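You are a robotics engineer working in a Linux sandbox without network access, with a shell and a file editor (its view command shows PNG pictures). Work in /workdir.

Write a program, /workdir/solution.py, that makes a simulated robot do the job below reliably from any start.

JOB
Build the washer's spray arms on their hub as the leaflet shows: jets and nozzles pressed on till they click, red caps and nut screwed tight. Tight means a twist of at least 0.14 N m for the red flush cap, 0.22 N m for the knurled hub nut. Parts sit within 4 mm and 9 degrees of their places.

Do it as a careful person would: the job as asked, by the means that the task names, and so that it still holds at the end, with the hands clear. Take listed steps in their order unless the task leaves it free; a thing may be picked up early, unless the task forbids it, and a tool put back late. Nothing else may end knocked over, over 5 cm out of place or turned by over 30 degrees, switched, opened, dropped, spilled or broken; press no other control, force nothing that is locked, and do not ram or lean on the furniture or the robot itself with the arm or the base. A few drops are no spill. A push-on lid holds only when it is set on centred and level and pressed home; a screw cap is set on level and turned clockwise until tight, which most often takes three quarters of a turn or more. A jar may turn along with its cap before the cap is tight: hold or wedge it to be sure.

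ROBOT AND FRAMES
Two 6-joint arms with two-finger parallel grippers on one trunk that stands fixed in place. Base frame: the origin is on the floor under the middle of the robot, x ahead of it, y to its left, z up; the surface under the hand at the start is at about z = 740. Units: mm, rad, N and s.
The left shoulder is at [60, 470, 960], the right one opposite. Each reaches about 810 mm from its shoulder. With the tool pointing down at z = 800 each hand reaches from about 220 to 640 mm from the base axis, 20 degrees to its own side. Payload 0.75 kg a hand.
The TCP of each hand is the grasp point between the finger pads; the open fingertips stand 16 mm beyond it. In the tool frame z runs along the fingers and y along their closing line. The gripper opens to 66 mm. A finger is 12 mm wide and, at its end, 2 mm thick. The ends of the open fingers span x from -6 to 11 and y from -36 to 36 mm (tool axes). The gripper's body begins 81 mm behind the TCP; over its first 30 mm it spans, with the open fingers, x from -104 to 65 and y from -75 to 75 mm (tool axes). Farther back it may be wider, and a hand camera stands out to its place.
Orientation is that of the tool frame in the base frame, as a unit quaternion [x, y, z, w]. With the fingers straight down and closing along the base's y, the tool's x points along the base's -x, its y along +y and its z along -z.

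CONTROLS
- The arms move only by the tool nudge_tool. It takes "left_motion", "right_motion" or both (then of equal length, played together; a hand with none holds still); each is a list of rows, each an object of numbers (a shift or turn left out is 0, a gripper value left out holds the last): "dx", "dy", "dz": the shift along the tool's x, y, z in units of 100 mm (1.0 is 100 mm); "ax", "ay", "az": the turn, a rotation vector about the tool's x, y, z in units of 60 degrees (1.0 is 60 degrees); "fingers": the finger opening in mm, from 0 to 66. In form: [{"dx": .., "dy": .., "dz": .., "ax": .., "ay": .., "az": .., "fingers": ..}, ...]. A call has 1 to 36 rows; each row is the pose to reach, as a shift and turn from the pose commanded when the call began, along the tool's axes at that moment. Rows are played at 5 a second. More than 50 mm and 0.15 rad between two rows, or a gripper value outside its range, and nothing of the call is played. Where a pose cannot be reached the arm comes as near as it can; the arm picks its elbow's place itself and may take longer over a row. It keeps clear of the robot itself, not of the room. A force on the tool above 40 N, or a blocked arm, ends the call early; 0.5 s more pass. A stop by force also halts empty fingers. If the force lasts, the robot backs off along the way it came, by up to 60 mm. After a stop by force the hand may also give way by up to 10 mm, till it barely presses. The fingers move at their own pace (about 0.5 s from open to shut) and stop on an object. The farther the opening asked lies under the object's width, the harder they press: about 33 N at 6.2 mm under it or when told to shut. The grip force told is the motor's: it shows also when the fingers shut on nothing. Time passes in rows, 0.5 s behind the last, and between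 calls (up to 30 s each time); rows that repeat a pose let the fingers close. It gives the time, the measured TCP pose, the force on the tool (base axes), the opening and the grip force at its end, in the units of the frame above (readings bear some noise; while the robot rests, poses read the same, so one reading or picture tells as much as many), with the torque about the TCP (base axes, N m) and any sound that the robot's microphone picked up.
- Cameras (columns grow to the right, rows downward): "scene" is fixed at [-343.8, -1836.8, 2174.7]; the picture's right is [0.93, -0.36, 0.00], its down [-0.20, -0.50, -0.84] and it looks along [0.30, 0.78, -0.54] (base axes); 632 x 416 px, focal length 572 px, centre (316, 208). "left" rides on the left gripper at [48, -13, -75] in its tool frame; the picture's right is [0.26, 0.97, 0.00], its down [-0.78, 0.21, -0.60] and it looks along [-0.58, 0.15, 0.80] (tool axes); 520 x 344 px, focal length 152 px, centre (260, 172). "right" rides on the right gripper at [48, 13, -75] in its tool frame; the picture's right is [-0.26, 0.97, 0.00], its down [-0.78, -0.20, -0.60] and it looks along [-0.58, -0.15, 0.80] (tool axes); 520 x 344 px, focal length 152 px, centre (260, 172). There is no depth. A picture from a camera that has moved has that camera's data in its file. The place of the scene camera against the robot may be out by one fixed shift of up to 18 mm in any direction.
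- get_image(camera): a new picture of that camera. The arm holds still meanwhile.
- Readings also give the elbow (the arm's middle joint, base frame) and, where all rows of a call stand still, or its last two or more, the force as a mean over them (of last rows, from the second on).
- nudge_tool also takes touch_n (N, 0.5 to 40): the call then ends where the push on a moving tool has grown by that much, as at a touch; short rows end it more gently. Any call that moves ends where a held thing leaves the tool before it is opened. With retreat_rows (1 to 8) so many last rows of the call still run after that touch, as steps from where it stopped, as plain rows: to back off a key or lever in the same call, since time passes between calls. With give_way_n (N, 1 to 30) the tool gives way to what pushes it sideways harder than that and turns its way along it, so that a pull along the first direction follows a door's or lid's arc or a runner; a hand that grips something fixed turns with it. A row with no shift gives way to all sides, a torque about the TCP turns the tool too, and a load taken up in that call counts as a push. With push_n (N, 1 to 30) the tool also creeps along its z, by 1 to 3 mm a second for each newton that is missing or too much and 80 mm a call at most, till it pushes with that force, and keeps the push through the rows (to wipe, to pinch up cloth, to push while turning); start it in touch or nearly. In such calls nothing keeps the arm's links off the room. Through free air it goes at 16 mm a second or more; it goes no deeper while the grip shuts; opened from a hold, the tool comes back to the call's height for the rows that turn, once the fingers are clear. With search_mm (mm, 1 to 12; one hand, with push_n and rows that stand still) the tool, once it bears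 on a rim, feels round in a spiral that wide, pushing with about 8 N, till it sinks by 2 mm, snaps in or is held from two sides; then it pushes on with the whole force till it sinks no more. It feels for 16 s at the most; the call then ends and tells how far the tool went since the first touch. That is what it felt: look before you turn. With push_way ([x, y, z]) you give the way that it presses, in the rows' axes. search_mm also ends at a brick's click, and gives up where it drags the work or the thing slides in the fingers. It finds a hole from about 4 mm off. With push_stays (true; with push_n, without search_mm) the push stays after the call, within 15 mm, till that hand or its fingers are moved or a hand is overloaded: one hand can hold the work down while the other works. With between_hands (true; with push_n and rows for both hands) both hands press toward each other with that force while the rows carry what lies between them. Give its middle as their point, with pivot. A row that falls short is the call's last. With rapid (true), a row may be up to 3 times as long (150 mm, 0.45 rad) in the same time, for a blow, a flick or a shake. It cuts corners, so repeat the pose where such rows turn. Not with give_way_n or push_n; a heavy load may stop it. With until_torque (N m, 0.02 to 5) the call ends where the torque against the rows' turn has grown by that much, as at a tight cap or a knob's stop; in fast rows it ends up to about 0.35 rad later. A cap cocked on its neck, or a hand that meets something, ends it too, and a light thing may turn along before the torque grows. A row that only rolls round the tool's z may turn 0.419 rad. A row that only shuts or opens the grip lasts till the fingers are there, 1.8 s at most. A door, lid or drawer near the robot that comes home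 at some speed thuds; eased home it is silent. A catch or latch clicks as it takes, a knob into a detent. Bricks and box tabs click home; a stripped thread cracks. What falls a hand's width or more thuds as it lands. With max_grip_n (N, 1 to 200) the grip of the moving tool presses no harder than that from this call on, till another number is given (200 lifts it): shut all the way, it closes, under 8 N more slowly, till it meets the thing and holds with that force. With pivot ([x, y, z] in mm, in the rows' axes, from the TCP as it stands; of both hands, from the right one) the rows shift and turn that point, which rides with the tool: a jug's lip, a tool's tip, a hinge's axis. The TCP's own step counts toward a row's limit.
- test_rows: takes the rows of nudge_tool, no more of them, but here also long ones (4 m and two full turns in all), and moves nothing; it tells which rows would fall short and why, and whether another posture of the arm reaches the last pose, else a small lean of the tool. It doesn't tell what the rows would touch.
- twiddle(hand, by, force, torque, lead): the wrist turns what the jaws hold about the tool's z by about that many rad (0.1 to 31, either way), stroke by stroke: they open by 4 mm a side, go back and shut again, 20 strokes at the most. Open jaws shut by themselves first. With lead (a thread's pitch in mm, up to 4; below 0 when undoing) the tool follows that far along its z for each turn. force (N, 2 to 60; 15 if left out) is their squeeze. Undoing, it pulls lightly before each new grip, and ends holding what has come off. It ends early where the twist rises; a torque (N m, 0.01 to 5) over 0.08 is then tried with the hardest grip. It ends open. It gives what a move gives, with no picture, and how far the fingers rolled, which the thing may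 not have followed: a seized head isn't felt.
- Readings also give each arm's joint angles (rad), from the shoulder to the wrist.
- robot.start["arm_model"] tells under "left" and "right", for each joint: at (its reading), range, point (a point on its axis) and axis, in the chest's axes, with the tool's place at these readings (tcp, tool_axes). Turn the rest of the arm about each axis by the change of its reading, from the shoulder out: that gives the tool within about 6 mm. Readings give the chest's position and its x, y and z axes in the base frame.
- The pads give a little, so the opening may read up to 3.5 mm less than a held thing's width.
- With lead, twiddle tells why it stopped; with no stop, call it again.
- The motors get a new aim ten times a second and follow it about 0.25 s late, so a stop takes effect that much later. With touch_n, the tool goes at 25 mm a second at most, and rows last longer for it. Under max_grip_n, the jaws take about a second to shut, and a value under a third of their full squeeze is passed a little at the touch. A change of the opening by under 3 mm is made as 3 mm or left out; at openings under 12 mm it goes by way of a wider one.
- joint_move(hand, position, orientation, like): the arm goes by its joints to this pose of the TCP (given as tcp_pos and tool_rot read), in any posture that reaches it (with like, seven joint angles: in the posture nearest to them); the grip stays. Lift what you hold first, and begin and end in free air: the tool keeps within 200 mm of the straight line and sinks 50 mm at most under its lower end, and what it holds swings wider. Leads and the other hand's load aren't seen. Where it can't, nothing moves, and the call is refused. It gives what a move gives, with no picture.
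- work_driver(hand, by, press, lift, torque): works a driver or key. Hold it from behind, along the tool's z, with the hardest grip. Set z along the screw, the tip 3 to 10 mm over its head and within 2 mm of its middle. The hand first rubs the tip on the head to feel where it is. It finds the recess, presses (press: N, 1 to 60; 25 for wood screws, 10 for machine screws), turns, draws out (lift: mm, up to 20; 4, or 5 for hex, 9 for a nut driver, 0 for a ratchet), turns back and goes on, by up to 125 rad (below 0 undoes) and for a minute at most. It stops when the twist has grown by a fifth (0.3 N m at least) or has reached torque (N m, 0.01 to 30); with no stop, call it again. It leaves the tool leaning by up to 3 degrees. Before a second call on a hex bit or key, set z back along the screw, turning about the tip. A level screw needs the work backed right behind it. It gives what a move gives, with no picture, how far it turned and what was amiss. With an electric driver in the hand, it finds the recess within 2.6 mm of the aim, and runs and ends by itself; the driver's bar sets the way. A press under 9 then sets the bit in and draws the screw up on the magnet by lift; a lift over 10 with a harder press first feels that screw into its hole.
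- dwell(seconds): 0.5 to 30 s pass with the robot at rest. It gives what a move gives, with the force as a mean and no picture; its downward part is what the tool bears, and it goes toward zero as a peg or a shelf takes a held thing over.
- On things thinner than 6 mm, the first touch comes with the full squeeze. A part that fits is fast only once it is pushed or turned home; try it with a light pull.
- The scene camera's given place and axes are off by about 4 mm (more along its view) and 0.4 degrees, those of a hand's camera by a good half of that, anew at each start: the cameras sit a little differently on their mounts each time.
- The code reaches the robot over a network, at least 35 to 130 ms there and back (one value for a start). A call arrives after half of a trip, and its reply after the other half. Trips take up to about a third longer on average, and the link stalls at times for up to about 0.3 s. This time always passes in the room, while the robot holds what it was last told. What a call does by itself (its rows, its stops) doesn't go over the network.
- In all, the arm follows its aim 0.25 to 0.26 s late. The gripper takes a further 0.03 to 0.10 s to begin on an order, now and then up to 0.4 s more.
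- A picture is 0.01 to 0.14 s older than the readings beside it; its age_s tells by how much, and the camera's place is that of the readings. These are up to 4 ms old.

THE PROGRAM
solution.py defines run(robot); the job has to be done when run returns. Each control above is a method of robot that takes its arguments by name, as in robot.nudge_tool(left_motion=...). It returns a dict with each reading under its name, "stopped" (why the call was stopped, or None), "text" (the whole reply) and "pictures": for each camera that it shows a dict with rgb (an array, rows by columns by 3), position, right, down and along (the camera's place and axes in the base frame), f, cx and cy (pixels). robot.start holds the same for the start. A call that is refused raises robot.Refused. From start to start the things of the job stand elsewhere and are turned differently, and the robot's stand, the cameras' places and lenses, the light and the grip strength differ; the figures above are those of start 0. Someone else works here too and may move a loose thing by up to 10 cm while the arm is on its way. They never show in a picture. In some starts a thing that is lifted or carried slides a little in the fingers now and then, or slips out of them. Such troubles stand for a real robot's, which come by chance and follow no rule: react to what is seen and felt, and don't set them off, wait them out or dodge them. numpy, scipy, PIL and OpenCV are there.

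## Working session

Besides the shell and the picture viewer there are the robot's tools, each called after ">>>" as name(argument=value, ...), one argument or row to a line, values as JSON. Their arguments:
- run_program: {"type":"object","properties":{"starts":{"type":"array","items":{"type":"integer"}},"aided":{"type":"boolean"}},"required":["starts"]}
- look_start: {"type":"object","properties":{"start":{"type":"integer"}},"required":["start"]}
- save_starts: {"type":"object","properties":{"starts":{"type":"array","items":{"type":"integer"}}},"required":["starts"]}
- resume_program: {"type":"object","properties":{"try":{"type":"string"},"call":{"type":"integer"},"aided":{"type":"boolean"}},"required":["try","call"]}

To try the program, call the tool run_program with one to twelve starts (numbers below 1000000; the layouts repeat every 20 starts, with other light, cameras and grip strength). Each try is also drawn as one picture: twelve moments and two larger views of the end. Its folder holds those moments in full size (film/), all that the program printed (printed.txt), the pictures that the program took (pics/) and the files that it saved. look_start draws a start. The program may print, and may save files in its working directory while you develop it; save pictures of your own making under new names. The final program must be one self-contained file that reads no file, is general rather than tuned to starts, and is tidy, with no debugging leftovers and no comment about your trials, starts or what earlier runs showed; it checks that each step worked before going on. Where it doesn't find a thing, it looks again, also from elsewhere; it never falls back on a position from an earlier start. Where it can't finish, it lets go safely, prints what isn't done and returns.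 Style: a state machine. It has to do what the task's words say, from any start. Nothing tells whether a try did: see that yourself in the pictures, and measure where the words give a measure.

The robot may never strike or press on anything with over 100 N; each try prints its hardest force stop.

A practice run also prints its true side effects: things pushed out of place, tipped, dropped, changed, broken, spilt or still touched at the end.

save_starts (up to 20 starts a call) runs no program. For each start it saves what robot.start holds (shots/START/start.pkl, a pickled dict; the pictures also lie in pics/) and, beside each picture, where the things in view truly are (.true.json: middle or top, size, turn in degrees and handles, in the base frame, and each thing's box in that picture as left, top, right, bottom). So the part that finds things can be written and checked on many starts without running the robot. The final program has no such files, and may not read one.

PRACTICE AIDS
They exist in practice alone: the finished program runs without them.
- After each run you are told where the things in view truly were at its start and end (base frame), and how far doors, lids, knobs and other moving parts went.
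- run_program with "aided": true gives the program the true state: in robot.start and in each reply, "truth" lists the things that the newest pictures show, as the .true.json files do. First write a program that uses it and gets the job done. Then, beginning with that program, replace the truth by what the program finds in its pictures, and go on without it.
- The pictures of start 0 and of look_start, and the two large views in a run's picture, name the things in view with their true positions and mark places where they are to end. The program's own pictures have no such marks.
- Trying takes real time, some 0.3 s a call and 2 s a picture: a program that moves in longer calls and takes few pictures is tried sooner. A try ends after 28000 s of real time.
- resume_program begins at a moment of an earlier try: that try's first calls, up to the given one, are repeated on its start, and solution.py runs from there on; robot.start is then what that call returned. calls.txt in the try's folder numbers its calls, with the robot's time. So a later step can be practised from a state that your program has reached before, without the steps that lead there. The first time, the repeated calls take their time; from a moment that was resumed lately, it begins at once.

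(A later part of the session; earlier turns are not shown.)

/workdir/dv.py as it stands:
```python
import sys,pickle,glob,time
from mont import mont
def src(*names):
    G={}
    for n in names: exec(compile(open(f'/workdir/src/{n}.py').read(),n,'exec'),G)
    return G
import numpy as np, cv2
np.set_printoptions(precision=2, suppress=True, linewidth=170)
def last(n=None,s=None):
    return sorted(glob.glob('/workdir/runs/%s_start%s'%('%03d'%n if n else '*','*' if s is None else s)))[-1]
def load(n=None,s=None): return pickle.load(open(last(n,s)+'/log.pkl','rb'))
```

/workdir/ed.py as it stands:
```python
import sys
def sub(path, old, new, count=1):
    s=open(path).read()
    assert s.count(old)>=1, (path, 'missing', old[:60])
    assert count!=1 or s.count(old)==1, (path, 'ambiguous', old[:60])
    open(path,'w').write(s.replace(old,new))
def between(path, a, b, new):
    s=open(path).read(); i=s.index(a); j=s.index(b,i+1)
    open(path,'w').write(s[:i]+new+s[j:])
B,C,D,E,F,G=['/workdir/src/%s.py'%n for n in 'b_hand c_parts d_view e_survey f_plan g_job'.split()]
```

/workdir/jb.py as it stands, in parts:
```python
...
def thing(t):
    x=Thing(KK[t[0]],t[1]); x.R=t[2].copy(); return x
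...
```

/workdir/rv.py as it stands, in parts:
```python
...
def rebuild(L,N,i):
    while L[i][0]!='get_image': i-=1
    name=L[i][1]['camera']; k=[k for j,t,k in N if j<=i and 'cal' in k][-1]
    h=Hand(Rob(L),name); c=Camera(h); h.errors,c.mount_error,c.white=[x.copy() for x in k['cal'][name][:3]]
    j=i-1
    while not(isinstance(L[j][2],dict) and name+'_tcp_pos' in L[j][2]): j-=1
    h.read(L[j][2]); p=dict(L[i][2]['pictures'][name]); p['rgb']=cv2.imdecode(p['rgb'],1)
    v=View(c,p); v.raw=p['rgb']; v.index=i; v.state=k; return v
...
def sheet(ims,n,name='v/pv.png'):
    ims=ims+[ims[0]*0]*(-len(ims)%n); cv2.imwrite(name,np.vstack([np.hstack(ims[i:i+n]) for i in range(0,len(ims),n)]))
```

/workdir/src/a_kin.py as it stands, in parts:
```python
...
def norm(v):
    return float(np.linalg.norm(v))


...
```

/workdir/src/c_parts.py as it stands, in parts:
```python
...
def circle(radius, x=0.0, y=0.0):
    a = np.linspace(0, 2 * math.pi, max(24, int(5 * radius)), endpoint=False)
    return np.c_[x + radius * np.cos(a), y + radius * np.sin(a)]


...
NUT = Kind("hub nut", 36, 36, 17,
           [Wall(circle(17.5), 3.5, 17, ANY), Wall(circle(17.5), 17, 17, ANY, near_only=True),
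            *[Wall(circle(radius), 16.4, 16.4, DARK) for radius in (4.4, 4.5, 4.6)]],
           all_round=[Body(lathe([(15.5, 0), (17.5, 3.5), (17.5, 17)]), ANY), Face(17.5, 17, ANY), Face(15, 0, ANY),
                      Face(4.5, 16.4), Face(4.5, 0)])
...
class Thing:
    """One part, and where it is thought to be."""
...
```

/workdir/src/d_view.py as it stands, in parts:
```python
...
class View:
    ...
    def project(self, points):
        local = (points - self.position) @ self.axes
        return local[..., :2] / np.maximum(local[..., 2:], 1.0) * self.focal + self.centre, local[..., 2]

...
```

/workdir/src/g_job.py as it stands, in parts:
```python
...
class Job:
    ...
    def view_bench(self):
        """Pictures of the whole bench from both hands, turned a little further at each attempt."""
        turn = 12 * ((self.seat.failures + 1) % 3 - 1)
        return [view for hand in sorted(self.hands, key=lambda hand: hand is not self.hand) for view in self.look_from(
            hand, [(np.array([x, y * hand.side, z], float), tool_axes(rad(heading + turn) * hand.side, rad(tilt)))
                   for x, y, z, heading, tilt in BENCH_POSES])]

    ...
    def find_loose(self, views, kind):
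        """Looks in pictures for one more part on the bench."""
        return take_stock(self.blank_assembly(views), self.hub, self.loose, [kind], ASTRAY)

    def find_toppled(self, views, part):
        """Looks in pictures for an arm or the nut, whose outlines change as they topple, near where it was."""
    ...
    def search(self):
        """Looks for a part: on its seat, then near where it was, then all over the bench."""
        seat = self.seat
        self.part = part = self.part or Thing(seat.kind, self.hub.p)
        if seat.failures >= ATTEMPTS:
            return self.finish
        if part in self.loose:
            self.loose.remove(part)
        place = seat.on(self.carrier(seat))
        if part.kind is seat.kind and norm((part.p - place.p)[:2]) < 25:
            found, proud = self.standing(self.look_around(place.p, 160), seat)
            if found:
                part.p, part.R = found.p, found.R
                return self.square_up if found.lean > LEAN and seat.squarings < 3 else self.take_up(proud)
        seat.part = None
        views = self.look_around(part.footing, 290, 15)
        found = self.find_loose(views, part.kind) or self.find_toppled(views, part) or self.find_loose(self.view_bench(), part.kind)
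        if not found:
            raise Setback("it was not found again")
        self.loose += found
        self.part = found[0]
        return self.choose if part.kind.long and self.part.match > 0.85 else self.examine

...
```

```bash
cd /workdir && ls runs/054_start64/pics | tail -20; cat rv.py | head -60
```

```text
848_right.json
848_right.png
850_right.json
850_right.png
852_right.json
852_right.png
854_right.json
854_right.png
856_right.json
856_right.png
858_right.json
858_right.png
860_right.json
860_right.png
862_right.json
862_right.png
864_right.json
864_right.png
866_right.json
866_right.png
# rebuild views from a log
from dv import *
G=src('a_kin','b_hand','c_parts','d_view','e_survey','f_plan'); globals().update({k:v for k,v in G.items() if not k.startswith('__')})
class Rob:
    def __init__(s,L): s.start=L[0][2]
def rebuild(L,N,i):
    while L[i][0]!='get_image': i-=1
    name=L[i][1]['camera']; k=[k for j,t,k in N if j<=i and 'cal' in k][-1]
    h=Hand(Rob(L),name); c=Camera(h); h.errors,c.mount_error,c.white=[x.copy() for x in k['cal'][name][:3]]
    j=i-1
    while not(isinstance(L[j][2],dict) and name+'_tcp_pos' in L[j][2]): j-=1
    h.read(L[j][2]); p=dict(L[i][2]['pictures'][name]); p['rgb']=cv2.imdecode(p['rgb'],1)
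    v=View(c,p); v.raw=p['rgb']; v.index=i; v.state=k; return v
def thing(t,kind=None):
    K={k.name:k for k in G.values() if isinstance(k,Kind)}; x=Thing(kind or K[t[0]],t[1]); x.R=t[2].copy(); return x
def draw(v,things,at,half=45,z=4):
    c=v.project(np.array(at,float))[0]; M=np.array([[z,0,half*z-c[0]*z+(z-1)/2],[0,z,half*z-c[1]*z+(z-1)/2]],'f4')
    im=cv2.warpAffine(np.ascontiguousarray(v.raw[:,:,::-1]),M,(2*half*z,)*2,flags=cv2.INTER_CUBIC)
    for t,col in zip(things,[(0,0,255),(0,255,0),(255,128,0)]*9):
        for pts,n,_ in v.edges(t):
            for q in (v.project(pts)[0]-c+half)*z: cv2.circle(im,(int(q[0]),int(q[1])),1,col,-1)
    cv2.putText(im,str(v.index),(3,14),0,.5,(0,255,255),1); return im
def sheet(ims,n,name='v/pv.png'):
    ims=ims+[ims[0]*0]*(-len(ims)%n); cv2.imwrite(name,np.vstack([np.hstack(ims[i:i+n]) for i in range(0,len(ims),n)]))
```

```bash
cd /workdir && cat > /tmp/q.py <<'EOF'
from rv import *
L,N=load(54,64)
idx=[i for i in range(78,92) if L[i][0]=='get_image']; print(idx)
vs=[rebuild(L,N,i) for i in idx]
t=Thing(NUT,[726,173,740])
ims=[]
for v in vs:
    im=np.ascontiguousarray(v.raw[:,:,::-1]).copy()
    for P,col in (([726,173,750],(0,0,255)),([382,449,758],(0,255,0))):
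        c=v.project(np.array(P,float))[0]; cv2.circle(im,(int(c[0]),int(c[1])),16,col,1)
    ims.append(im)
sheet(ims,3)
EOF
PYTHONPATH=.:$PYTHONPATH python3 /tmp/q.py
```

```text
[78, 80, 82, 84, 86, 88, 90]
```

View /workdir/v/pv.png

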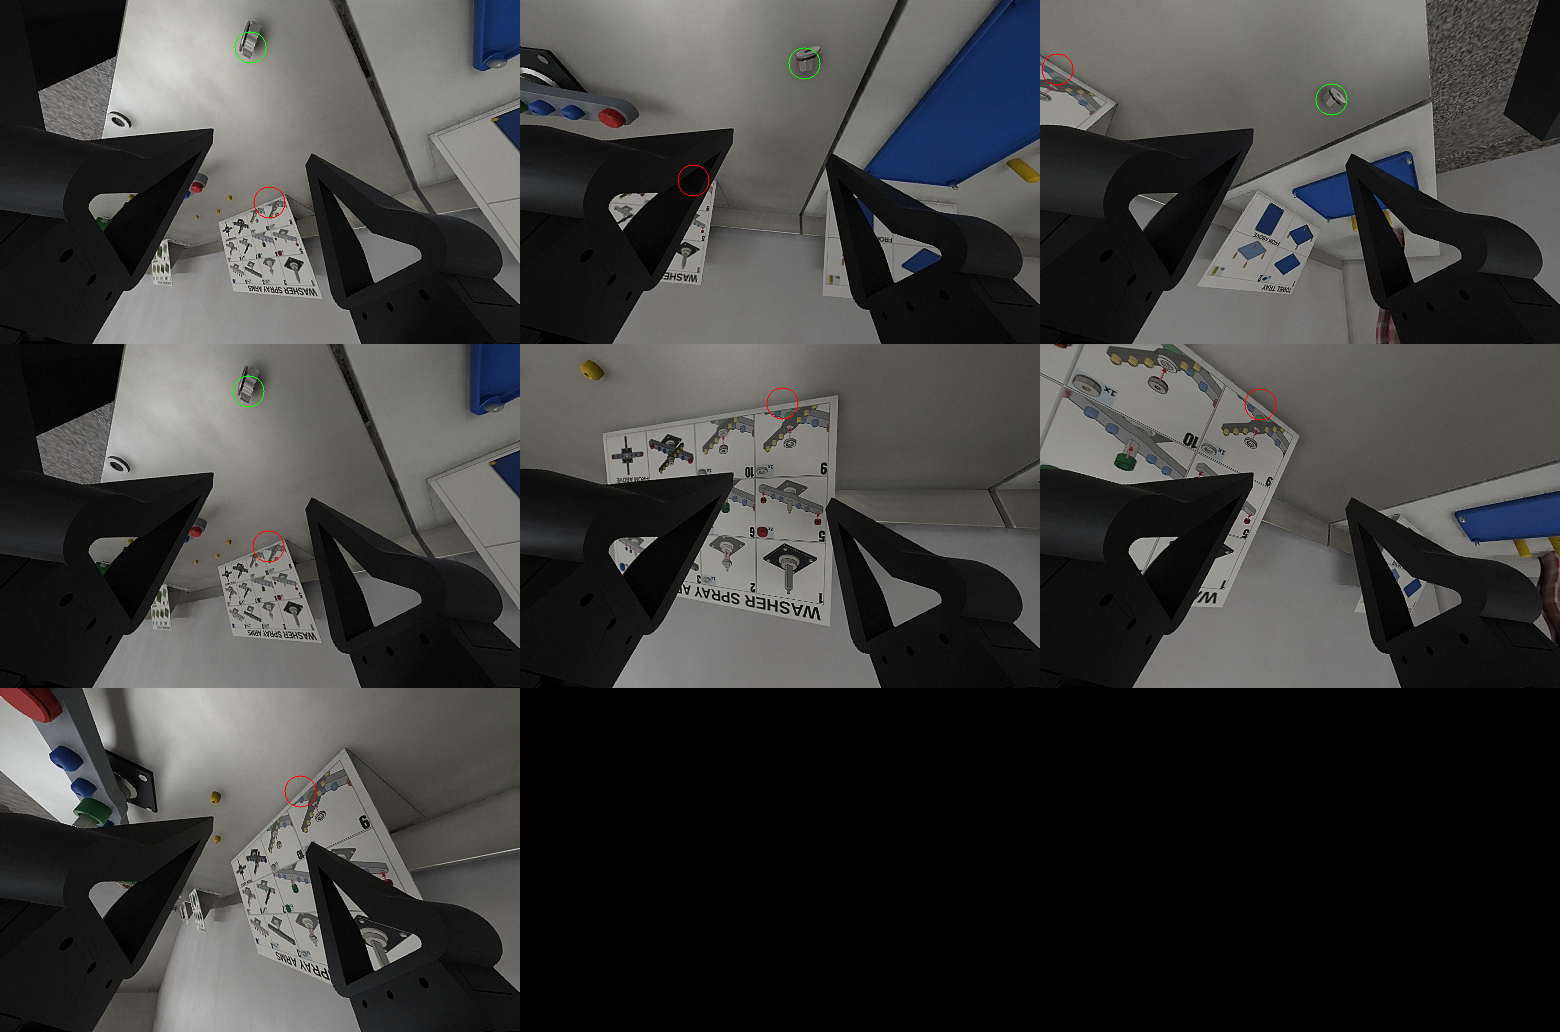

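```bash
cd /workdir && cat > /tmp/e1.py <<'EOF'
from ed import *
sub(G, '''        found = self.find_loose(views, part.kind) or self.find_toppled(views, part) or self.find_loose(self.view_bench(), part.kind)
''', '''        near = [thing for thing in self.find_loose(views, part.kind) if norm(thing.p - part.footing) < 230]
        found = near or self.find_toppled(views, part) or self.find_loose(self.view_bench(), part.kind)
''')
EOF
PYTHONPATH=.:$PYTHONPATH python3 /tmp/e1.py; (echo "SPOTS=[(380,450,20),(300,380,-120),(560,330,-20),(330,200,40)]; LOOKS=[(50,-40)]; SEARCH=1"; cat v/h_nut.py) > v/h.py; python3 mkres.py 45 64 9 v/h.py
```

```text
2160 solution.py
resume try=045_start64 call=658
```

>>> resume_program(
  try="045_start64",
  call=658,
  aided=true,
)

```text
start 64: the program ran to its end; ended at 1706 s after 306 calls; force stops 0; side effects: none; picture: runs/055_start64/film.png
truly, at the start (base frame, mm): grey wash arm middle [470.0, 245.0, 756.0], turned 0.0 degrees; black rinse arm middle [480.0, -429.0, 752.0], turned -40.0 degrees; green spacer middle [478.0, -155.0, 753.0], turned 122.0 degrees; white thrust ring middle [358.0, -108.0, 744.0], turned -175.0 degrees; white thrust ring middle [277.0, 149.0, 744.0], turned 38.0 degrees; blue jet middle [367.0, 19.0, 749.0], turned -7.0 degrees; blue jet middle [423.0, 184.0, 749.0], turned -112.0 degrees; blue jet middle [473.0, 476.0, 749.0], turned -138.0 degrees; blue jet middle [359.0, -45.0, 749.0], turned 82.0 degrees; red flush cap middle [371.0, 402.0, 748.0], turned -99.0 degrees; red flush cap middle [628.0, 359.0, 748.0], turned -120.0 degrees; yellow nozzle middle [663.0, -67.0, 748.0], turned -17.0 degrees; yellow nozzle middle [514.0, -233.0, 748.0], turned -41.0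 degrees; yellow nozzle middle [624.0, 71.0, 748.0], turned -60.0 degrees; yellow nozzle middle [372.0, -239.0, 748.0], turned -57.0 degrees; yellow nozzle middle [553.0, -264.0, 748.0], turned 104.0 degrees
truly, at the end (base frame, mm): grey wash arm middle [470.0, 0.0, 795.0], turned -93.0 degrees; black rinse arm middle [480.0, -429.0, 752.0], turned -40.0 degrees; green spacer middle [469.0, 0.0, 816.0], turned 105.0 degrees; white thrust ring middle [277.0, 149.0, 744.0], turned 38.0 degrees; blue jet middle [465.0, -95.0, 812.0], turned -176.0 degrees; blue jet middle [475.0, 95.0, 812.0], turned 179.0 degrees; red flush cap middle [478.0, 153.0, 811.0], turned -128.0 degrees; yellow nozzle middle [624.0, 71.0, 748.0], turned -60.0 degrees; yellow nozzle middle [372.0, -239.0, 748.0], turned -57.0 degrees; knurled hub nut middle [462.0, 241.0, 748.0], turned 15.0 degrees; red clip middle [400.0, -615.0, 752.0], turned -90.0 degrees; blue stacking post middle [470.0, -620.0, 775.0], turned -90.0 degrees; green divider middle [465.0, -686.0, 776.0], turned 0.0 degrees; blue stacking post middle [540.0, -620.0, 775.0], turned -90.0 degrees; divider stand middle [465.0, -740.0, 753.0], turned -90.0 degrees; leaflet middle [832.0, 28.0, 873.0], turned -89.0 degrees
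_z': [735.0, 781.0]}
  181 search -> examine [563.68 330.71 740.  ] {'centre': [568.0, 325.0, 758.0], 'yaw': -5.0, 'tilt': 90, 'foot_top_z': [735.0, 781.0]}
  187 examine -> turn_up [562.93 325.37 740.  ] {'centre': [568.0, 325.0, 758.0], 'yaw': -5.0, 'tilt': 90, 'foot_top_z': [735.0, 781.0]}
  194 turn_up -> put_down [563.46 326.4  740.  ] {'centre': [568.0, 325.0, 758.0], 'yaw': -5.0, 'tilt': 90, 'foot_top_z': [735.0, 781.0]}
  202 put_down -> examine [418.59 403.39 740.  ] {'centre': [568.0, 325.0, 758.0], 'yaw': -5.0, 'tilt': 90, 'foot_top_z': [735.0, 781.0]}
  208 examine -> turn_up [416.28 405.16 740.  ] {'centre': [421.0, 400.0, 748.0], 'yaw': 150.0, 'tilt': 180, 'foot_top_z': [740.0, 757.0]}
  215 turn_up -> put_down [417.26 404.64 740.  ] {'centre': [421.0, 400.0, 748.0], 'yaw': 150.0, 'tilt': 180, 'foot_top_z': [740.0, 757.0]}
  223 put_down -> examine [421.73 283.95 740.  ] {'centre': [421.0, 400.0, 748.0], 'yaw': 150.0, 'tilt': 180, 'foot_top_z': [740.0, 757.0]}
  229 examine -> turn_up [424.2  287.85 740.  ] {'centre': [428.0, 283.0, 758.0], 'yaw': 62.0, 'tilt': 90, 'foot_top_z': [738.0, 778.0]}
  236 turn_up -> put_down [424.67 287.41 740.  ] {'centre': [428.0, 283.0, 758.0], 'yaw': 62.0, 'tilt': 90, 'foot_top_z': [738.0, 778.0]}
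  244 put_down -> examine [454.26 243.73 740.  ] {'centre': [428.0, 283.0, 758.0], 'yaw': 62.0, 'tilt': 90, 'foot_top_z': [738.0, 778.0]}
  250 examine -> choose [453.07 244.72 740.  ] {'centre': [457.0, 240.0, 748.0], 'yaw': -25.0, 'tilt': 0, 'foot_top_z': [740.0, 757.0]}
stage 1.556310222926075 2.810980059271311
  look 273 {'centre': [341.0, 186.0, 757.0], 'yaw': 130.0, 'tilt': 90, 'foot_top_z': [732.0, 783.0]}
  279 search -> examine [337.5  190.55 740.  ] {'centre': [341.0, 186.0, 757.0], 'yaw': 130.0, 'tilt': 90, 'foot_top_z': [732.0, 783.0]}
  285 examine -> turn_up [337.35 190.09 740.  ] {'centre': [341.0, 186.0, 757.0], 'yaw': 130.0, 'tilt': 90, 'foot_top_z': [732.0, 783.0]}
  292 turn_up -> put_down [338.36 189.35 740.  ] {'centre': [341.0, 186.0, 757.0], 'yaw': 130.0, 'tilt': 90, 'foot_top_z': [732.0, 783.0]}
  300 put_down -> examine [457.05 245.16 740.  ] {'centre': [341.0, 186.0, 757.0], 'yaw': 130.0, 'tilt': 90, 'foot_top_z': [732.0, 783.0]}
  306 examine -> choose [457.2  245.39 740.  ] {'centre': [462.0, 241.0, 748.0], 'yaw': 15.0, 'tilt': 0, 'foot_top_z': [740.0, 757.0]}
Not done: rinse arm, yellow nozzle, yellow nozzle, yellow nozzle, yellow nozzle, yellow nozzle, yellow nozzle, white ring, hub nut
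```

```bash
cd /workdir && cut -c1-190 runs/055_start64/printed.txt | head -24
```

```text
stage 1.55634557980764 1.1460799588949333
  look 24 {'centre': [386.0, 441.0, 758.0], 'yaw': -70.0, 'tilt': 90, 'foot_top_z': [733.0, 784.0]}
  30 search -> examine [382.9  446.45 740.  ] {'centre': [386.0, 441.0, 758.0], 'yaw': -70.0, 'tilt': 90, 'foot_top_z': [733.0, 784.0]}
  36 examine -> turn_up [380.72 445.26 740.  ] {'centre': [386.0, 441.0, 758.0], 'yaw': -70.0, 'tilt': 90, 'foot_top_z': [733.0, 784.0]}
  43 turn_up -> put_down [381.16 445.29 740.  ] {'centre': [386.0, 441.0, 758.0], 'yaw': -70.0, 'tilt': 90, 'foot_top_z': [733.0, 784.0]}
  51 put_down -> examine [385.69 163.29 740.  ] {'centre': [386.0, 441.0, 758.0], 'yaw': -70.0, 'tilt': 90, 'foot_top_z': [733.0, 784.0]}
  57 examine -> choose [386.29 163.04 740.  ] {'centre': [390.0, 159.0, 748.0], 'yaw': -180.0, 'tilt': 0, 'foot_top_z': [740.0, 757.0]}
stage 1.5563976110016506 5.6812806328756205
  look 78 {'centre': [305.0, 380.0, 757.0], 'yaw': 165.0, 'tilt': 90, 'foot_top_z': [732.0, 783.0]}
  84 search -> examine [299.17 384.11 740.  ] {'centre': [305.0, 380.0, 757.0], 'yaw': 165.0, 'tilt': 90, 'foot_top_z': [732.0, 783.0]}
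  90 examine -> turn_up [299.31 381.54 740.  ] {'centre': [305.0, 380.0, 757.0], 'yaw': 165.0, 'tilt': 90, 'foot_top_z': [732.0, 783.0]}
  98 turn_up -> put_down [301.05 380.95 740.  ] {'centre': [305.0, 380.0, 757.0], 'yaw': 165.0, 'tilt': 90, 'foot_top_z': [732.0, 783.0]}
  106 put_down -> examine [385.84 162.64 740.  ] {'centre': [305.0, 380.0, 757.0], 'yaw': 165.0, 'tilt': 90, 'foot_top_z': [732.0, 783.0]}
  112 examine -> turn_up [388.73 162.83 740.  ] {'centre': [393.0, 159.0, 748.0], 'yaw': 93.0, 'tilt': 180, 'foot_top_z': [740.0, 757.0]}
  119 turn_up -> put_down [388.52 162.13 740.  ] {'centre': [393.0, 159.0, 748.0], 'yaw': 93.0, 'tilt': 180, 'foot_top_z': [740.0, 757.0]}
  127 put_down -> examine [420.16 283.47 740.  ] {'centre': [393.0, 159.0, 748.0], 'yaw': 93.0, 'tilt': 180, 'foot_top_z': [740.0, 757.0]}
  133 examine -> turn_up [416.01 280.86 740.  ] {'centre': [421.0, 276.0, 758.0], 'yaw': 63.0, 'tilt': 90, 'foot_top_z': [734.0, 783.0]}
  140 turn_up -> put_down [415.42 280.13 740.  ] {'centre': [421.0, 276.0, 758.0], 'yaw': 63.0, 'tilt': 90, 'foot_top_z': [734.0, 783.0]}
  148 put_down -> examine [454.18 404.9  740.  ] {'centre': [421.0, 276.0, 758.0], 'yaw': 63.0, 'tilt': 90, 'foot_top_z': [734.0, 783.0]}
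  154 examine -> choose [451.26 406.15 740.  ] {'centre': [457.0, 401.0, 748.0], 'yaw': 20.0, 'tilt': 0, 'foot_top_z': [740.0, 757.0]}
stage 1.7295518023866396 17.450281120974623
  look 175 {'centre': [568.0, 325.0, 758.0], 'yaw': -5.0, 'tilt': 90, 'foot_top_z': [735.0, 781.0]}
  181 search -> examine [563.68 330.71 740.  ] {'centre': [568.0, 325.0, 758.0], 'yaw': -5.0, 'tilt': 90, 'foot_top_z': [735.0, 781.0]}
  187 examine -> turn_up [562.93 325.37 740.  ] {'centre': [568.0, 325.0, 758.0], 'yaw': -5.0, 'tilt': 90, 'foot_top_z': [735.0, 781.0]}
```

```bash
cd /workdir && mkdir -p old && cp -r src old/src_055 && cat src/a_kin.py src/b_hand.py
```

```text
import copy
import functools
import itertools
import math
from typing import NamedTuple

import cv2
import numpy as np
from scipy.linalg import block_diag
from scipy.spatial.transform import Rotation

TABLE = 740.0
UP = np.array([0.0, 0.0, 1.0])
rad = math.radians


# ---------------------------------------------------------------- arm model

UPPER_ARM = np.array([59.55, 0.0, 300.0])
FOREARM = 300.0
WRIST_TO_TCP = 199.8


def rot_x(a):
    c, s = math.cos(a), math.sin(a)
    return np.array([[1, 0, 0], [0, c, -s], [0, s, c]])


def rot_y(a):
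    c, s = math.cos(a), math.sin(a)
    return np.array([[c, 0, s], [0, 1, 0], [-s, 0, c]])


def rot_z(a):
    c, s = math.cos(a), math.sin(a)
    return np.array([[c, -s, 0], [s, c, 0], [0, 0, 1]])


def from_rotvec(v):
    return cv2.Rodrigues(np.asarray(v, float))[0]


def to_rotvec(R):
    return Rotation.from_matrix(R).as_rotvec()


def wrap(angle, period=2 * math.pi):
    return (angle + period / 2) % period - period / 2


def norm(v):
    return float(np.linalg.norm(v))


def tool_axes(yaw, tilt):
    """Fingers down, then swung up by tilt toward the heading yaw; the jaws close level."""
    return rot_z(yaw) @ rot_y(math.pi - tilt)


def yaw_tilt(R):
    yaw = math.atan2(-R[0, 1], R[1, 1])
    return yaw, math.atan2(R[0, 2] * math.cos(yaw) + R[1, 2] * math.sin(yaw), -R[2, 2])


def shoulder(side):
    return np.array([60.0, 470.0 * side, 960.0])


def chain(side, q):
    """The TCP's pose, and each joint's axis with a point on it."""
    R0 = rot_z(-side * q[0])
    R1 = R0 @ rot_y(q[1])
    R2 = R1 @ rot_y(q[2])
    R3 = R2 @ rot_z(-side * q[3])
    R = R3 @ rot_y(q[4]) @ rot_z(-side * q[5])
    base = shoulder(side)
    elbow = base + R1 @ UPPER_ARM
    wrist = elbow + R2[:, 2] * FOREARM
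    axes = np.array([-side * UP, R0[:, 1], R0[:, 1], -side * R2[:, 2], R3[:, 1], -side * R[:, 2]])
    return wrist + R[:, 2] * WRIST_TO_TCP, R, axes, np.array([base, base, elbow, wrist, wrist, wrist])


def forward(side, q):
    return chain(side, q)[:2]


def inverse(side, p, R, roll=0.0):
    """Joint angles for a pose, elbow up and forearm rolled nearest to roll; None out of reach."""
    w = p - R[:, 2] * WRIST_TO_TCP - shoulder(side)
    upper, bend = norm(UPPER_ARM), math.atan2(UPPER_ARM[0], UPPER_ARM[2])
    c = (w @ w - upper ** 2 - FOREARM ** 2) / (2 * upper * FOREARM)
    if abs(c) > 1:
        return None
    e, heading = math.acos(c), math.atan2(w[1], w[0])
    q1 = (math.atan2(math.hypot(w[0], w[1]), w[2]) - bend
          - math.atan2(FOREARM * math.sin(e), upper + FOREARM * math.cos(e)))
    M = (rot_z(heading) @ rot_y(q1 + e + bend)).T @ R
    q3 = roll + wrap(-side * math.atan2(M[1, 2], M[0, 2]) - roll, math.pi)
    M = rot_z(side * q3) @ M
    return np.array([-side * heading, q1, e + bend, q3, math.atan2(M[0, 2], M[2, 2]),
                     -side * math.atan2(M[1, 0], M[1, 1])])


def jacobian(side, q, point=None):
    """Rows 0-2: mm that a point of the tool moves per rad; rows 3-5: the tool's turn."""
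    p, _, axes, points = chain(side, q)
    return np.vstack([np.cross(axes, (p if point is None else point) - points).T, axes.T])


def gravity_torque(side, q):
    _, R, axes, points = chain(side, q)
    torque = np.zeros(6)
    for last, kg, centre in ((1, 0.8, (points[1] + points[2]) / 2), (2, 0.8, (points[2] + points[3]) / 2),
                             (5, 1.0, points[3] + 80 * R[:, 2])):
        arm = (centre - points[:last + 1]) / 1000
        torque[:last + 1] += 9.81 * kg * (axes[:last + 1, 1] * arm[:, 0] - axes[:last + 1, 0] * arm[:, 1])
    return torque


def fit_angles(side, q, p, R, lever):
    """Sharpens the coarse joint readings by a finer reading of the tool's pose."""
    p0, R0 = forward(side, q)
    J = jacobian(side, q) * np.array([1, 1, 1, lever, lever, lever])[:, None]
    miss = np.r_[p - p0, to_rotvec(R @ R0.T) * lever]
    return q + np.linalg.solve(J.T @ J + 60.0 ** 2 * np.eye(6), J.T @ miss)


# ---------------------------------------------------------------- moving a hand

PAD = np.array([3.5, 0.0, 11.0])                         # middle of the pads' ends, tool frame
STIFFNESS = np.array([48, 260, 227, 78, 80, 12.0])       # N m per rad of each joint's servo
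SAG = np.array([0, 2.4, 2.2, 15, 13, 0]) * 1e-3          # rad per N m of gravity
FRICTION = np.array([4, 11, 6.5, 1.5, 1, 1.5]) * 1e-3    # rad by which a joint trails its command
LEARNING = np.array([0.6, 0.6, 0.5, 0.4, 0.35, 0.4])     # share of a joint's miss that is corrected
JOINT_RANGE = np.array([[-2.9, -1.7, 0.36, -2.9, -1.7, -2.9], [2.9, 1.215, 2.9, 2.9, 2.1, 2.9]])


class Setback(Exception):
    """A step did not go as planned."""


def true_pose(side, q, errors):
    """The TCP's pose at the motor angles q, given the arm's errors: 6 joint offsets, 4 joint
    compliances, 3 shifts and 2 leans of its foot, and 3 turns of its camera."""
    p, R = forward(side, q + joint_errors(side, q, errors))
    lean = from_rotvec([*errors[13:15], 0])
    return shoulder(side) + errors[10:13] + lean @ (p - shoulder(side)), lean @ R


def joint_errors(side, q, errors):
    return errors[:6] + np.r_[0, errors[6:10], 0] * gravity_torque(side, q)


class Hand:
    """One arm, steered joint by joint with its sag and friction allowed for."""

    def __init__(self, robot, name):
        self.robot, self.name = robot, name
        self.side = 1 if name == "left" else -1
        self.errors = np.zeros(18)
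        self.way = np.zeros(6)
        self.forth, self.back = FRICTION.copy(), -FRICTION
        self.heard, self.adrift = "", True
        self.read(robot.start)
        self.command = self.q - SAG * gravity_torque(self.side, self.q)
        self.goal = self.pose()

    def read(self, reply):
        def reading(key):
            return np.array(reply[f"{self.name}_{key}"], float)

        axes = Rotation.from_quat(reading("tool_rot")).as_matrix()
        self.q = fit_angles(self.side, reading("joint angles")[[0, 1, 3, 4, 5, 6]],
                            reading("tcp_pos"), axes, 100)
        self.force = reading("mean force" if f"{self.name}_mean force" in reply else "force")
        self.torque = reading("wrist_torque")
        self.opening, self.squeeze = float(reading("opening")), float(reading("finger_force"))
        self.heard += str(reply.get("heard", ""))

    def pose(self, q=None):
        return true_pose(self.side, self.q if q is None else q, self.errors)

    def angles(self, p, R, roll=0.0):
        """Motor angles that truly bring the TCP to a pose; None where there are none."""
        lean, foot = from_rotvec([*self.errors[13:15], 0]), shoulder(self.side)
        q = inverse(self.side, foot + lean.T @ (p - foot - self.errors[10:13]), lean.T @ R, roll)
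        if q is None:
            return None
        q = q - joint_errors(self.side, q - joint_errors(self.side, q, self.errors), self.errors)
        return q if (q > JOINT_RANGE[0]).all() and (q < JOINT_RANGE[1]).all() else None

    def azimuth(self, p):
        return math.atan2(p[1] - shoulder(self.side)[1], p[0] - shoulder(self.side)[0])

    def send(self, commands, fingers=None, **options):
        """Plays joint commands as rows of the tool."""
        p0, R0 = forward(self.side, self.command)
        rows = []
        for q in commands:
            p, R = forward(self.side, q)
            step = np.r_[R0.T @ (p - p0) / 100, to_rotvec(R0.T @ R) / rad(60)]
            rows.append(dict(zip(("dx", "dy", "dz", "ax", "ay", "az"), step.tolist())))
            if fingers is not None:
                rows[-1]["fingers"] = float(np.clip(fingers, 0, 66))
        reply = self.robot.nudge_tool(**{f"{self.name}_motion": rows}, **options)
        self.read(reply)
        self.command = commands[-1]
        stopped = reply["stopped"] or next((key for key in reply if "out of reach" in key), None)
        if stopped:
            self.command, self.goal = self.q - SAG * gravity_torque(self.side, self.q), self.pose()
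            self.adrift = True
            raise Setback(stopped.split(";")[0])

    def drive(self, path, fingers=None, rest=1, push=None, free=True, way=None, **options):
        """Leads the joints along a path, each ahead by what it trails in the way it goes. With push,
        the pads bear on with that force. In free air, what is missing at the end corrects that lead."""
        commands, last, previous, turned_at = [], self.q, self.command, self.q
        for q in path:
            moves = abs(q - last) > 0.0025
            now = np.where(moves, np.sign(q - last), self.way) if way is None else np.array(way, float)
            turned_at = np.where(now != self.way, last, turned_at)
            self.way, last = now, np.where(moves, q, last)
            lead = (self.forth * (1 + now) + self.back * (1 - now)) / 2
            command = q - SAG * gravity_torque(self.side, q) + lead
            if push is not None:
                p, R = forward(self.side, q)
                command += jacobian(self.side, q, p + R @ PAD)[:3].T @ push / 1000 / STIFFNESS
            (p0, R0), (p1, R1) = forward(self.side, previous), forward(self.side, command)
            steps = 1 + int(max(norm(p1 - p0) / 40, norm(to_rotvec(R0.T @ R1)) / 0.13,
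                                abs(command - previous).max() / 0.2))
            commands += list(np.linspace(previous, command, steps + 1)[1:])
            previous = command
        commands += [previous] * rest
        for i in range(0, len(commands), 36):
            self.send(commands[i:i + 36], fingers, **options)
        if free:
            lesson = np.clip(path[-1] - self.q, -0.012, 0.012) * LEARNING * (abs(path[-1] - turned_at) > 0.007)
            self.forth = np.clip(self.forth + lesson * (self.way > 0), FRICTION - 0.012, FRICTION + 0.012)
            self.back = np.clip(self.back + lesson * (self.way < 0), -FRICTION - 0.012, 0.012 - FRICTION)

    def angles_after(self, last, p, R):
        """The angles for a pose that follow on the angles last. A straight wrist is a chance to unwind."""
        return self.angles(p, R, last[3] if abs(last[4]) > 0.1 else 0.0)

    def track(self, poses, last):
        path = []
        for p, R in poses:
            last = self.angles_after(last, p, R)
            if last is None:
                raise Setback(f"the {self.name} hand cannot reach {p.round()}")
            path.append(last)
        return path

    def follow(self, poses, **options):
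        path = self.track(poses, self.q)
        self.goal = poses[-1]
        self.drive([q for q in path[:-1] if abs(q[4]) > 0.1] + path[-1:], **options)

    def line(self, p, R=None, step=10.0, **options):
        p0, R0 = self.goal
        turn = np.zeros(3) if R is None else to_rotvec(R0.T @ R)
        steps = max(1, math.ceil(max(norm(p - p0) / step, norm(turn) / 0.1)))
        self.follow([(p0 + (p - p0) * s, R0 @ from_rotvec(turn * s))
                     for s in np.linspace(0, 1, steps + 1)[1:]], **options)

    def within_reach(self, p, R):
        """The position nearest to p, toward the shoulder or away from it, that the hand reaches with these axes."""
        wrist = (p - R[:, 2] * WRIST_TO_TCP - shoulder(self.side)) * [1, 1, 0]
        way = wrist / norm(wrist) * (-1 if norm(wrist) > 260 else 1)
        return next((p + by * way for by in range(0, 240, 3) if self.angles(p + by * way, R) is not None), p)

    def rise(self, q, by):
        """Joint path straight up from the angles q, as far as the reach allows."""
        (p, R), path = self.pose(q), [q]
        for dz in np.linspace(0, by, math.ceil(by / 25) + 1)[1:]:
            q = self.angles_after(path[-1], self.within_reach(p + UP * dz, R), R)
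            if q is not None and (abs(q[4]) > 0.15 or dz == by):
                path.append(q)
        return path

    def travel(self, p, R, shortfall, **options):
        """Goes up, across by the joints, and straight down to a pose.
        shortfall(p, R) tells how much higher the hand has to be to pass a pose safely."""
        up = self.rise(self.q, shortfall(*self.pose()))
        down = self.rise(*self.track([(p, R)], np.zeros(6)), shortfall(p, R))[::-1]
        steps = math.ceil(max(abs(down[0] - up[-1]) * [25, 25, 18, 9, 12, 9]))
        across = np.linspace(up[-1], down[0], steps + 1)[1:-1]
        for _ in range(2):
            poses = [self.pose(q) for q in across]
            lifts = np.array([shortfall(*pose) for pose in poses])
            for i, q in enumerate(across):
                lift = max(lifts - 18 * np.maximum(abs(np.arange(len(lifts)) - i) - 1, 0))
                q[1] -= lift / max(norm((poses[i][0] - shoulder(self.side))[:2]), 250)
        self.goal = p, R
        self.drive(up[1:] + list(across) + down, **options)

    def miss(self):
        return self.pose()[0] - self.goal[0]

    def blocked(self):
        return self.miss()[2] > 3.5 and self.force[2] > 8

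    def come_down(self, p, R, run_up=8.0, **options):
        """Reaches a pose from run_up above it, with every joint under way."""
        above, q = self.track([(self.within_reach(p + UP * run_up, R), R), (p, R)], self.q)
        start = np.where(abs(above - q) > 0.008, above, q - 0.008 * np.where(self.way < 0, -1, 1))
        self.goal = p, R
        self.drive([start, *np.linspace(start, q, 2 + int(run_up / 4))], **options)

    def settle(self, tolerance, tries=3):
        for _ in range(tries):
            if norm(self.miss() * [1, 1, 0.5]) < tolerance or self.blocked():
                break
            self.come_down(*self.goal)

    def set_fingers(self, opening, rest=3):
        self.send([self.command] * rest, opening)

    def relax(self, **options):
        """Takes the load off the joints where they stand."""
        self.goal = self.pose()
        self.drive([self.q], free=False, way=np.zeros(6), **options)

    def anchor(self):
        """Tells the robot, in free air, which pose counts as commanded, if a stop has left that in doubt."""
        if self.adrift:
            p, R = forward(self.side, self.command)
            self.read(self.robot.joint_move(hand=self.name, position=p.tolist(),
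                                            orientation=Rotation.from_matrix(R).as_quat().tolist()))
            self.adrift = False
```

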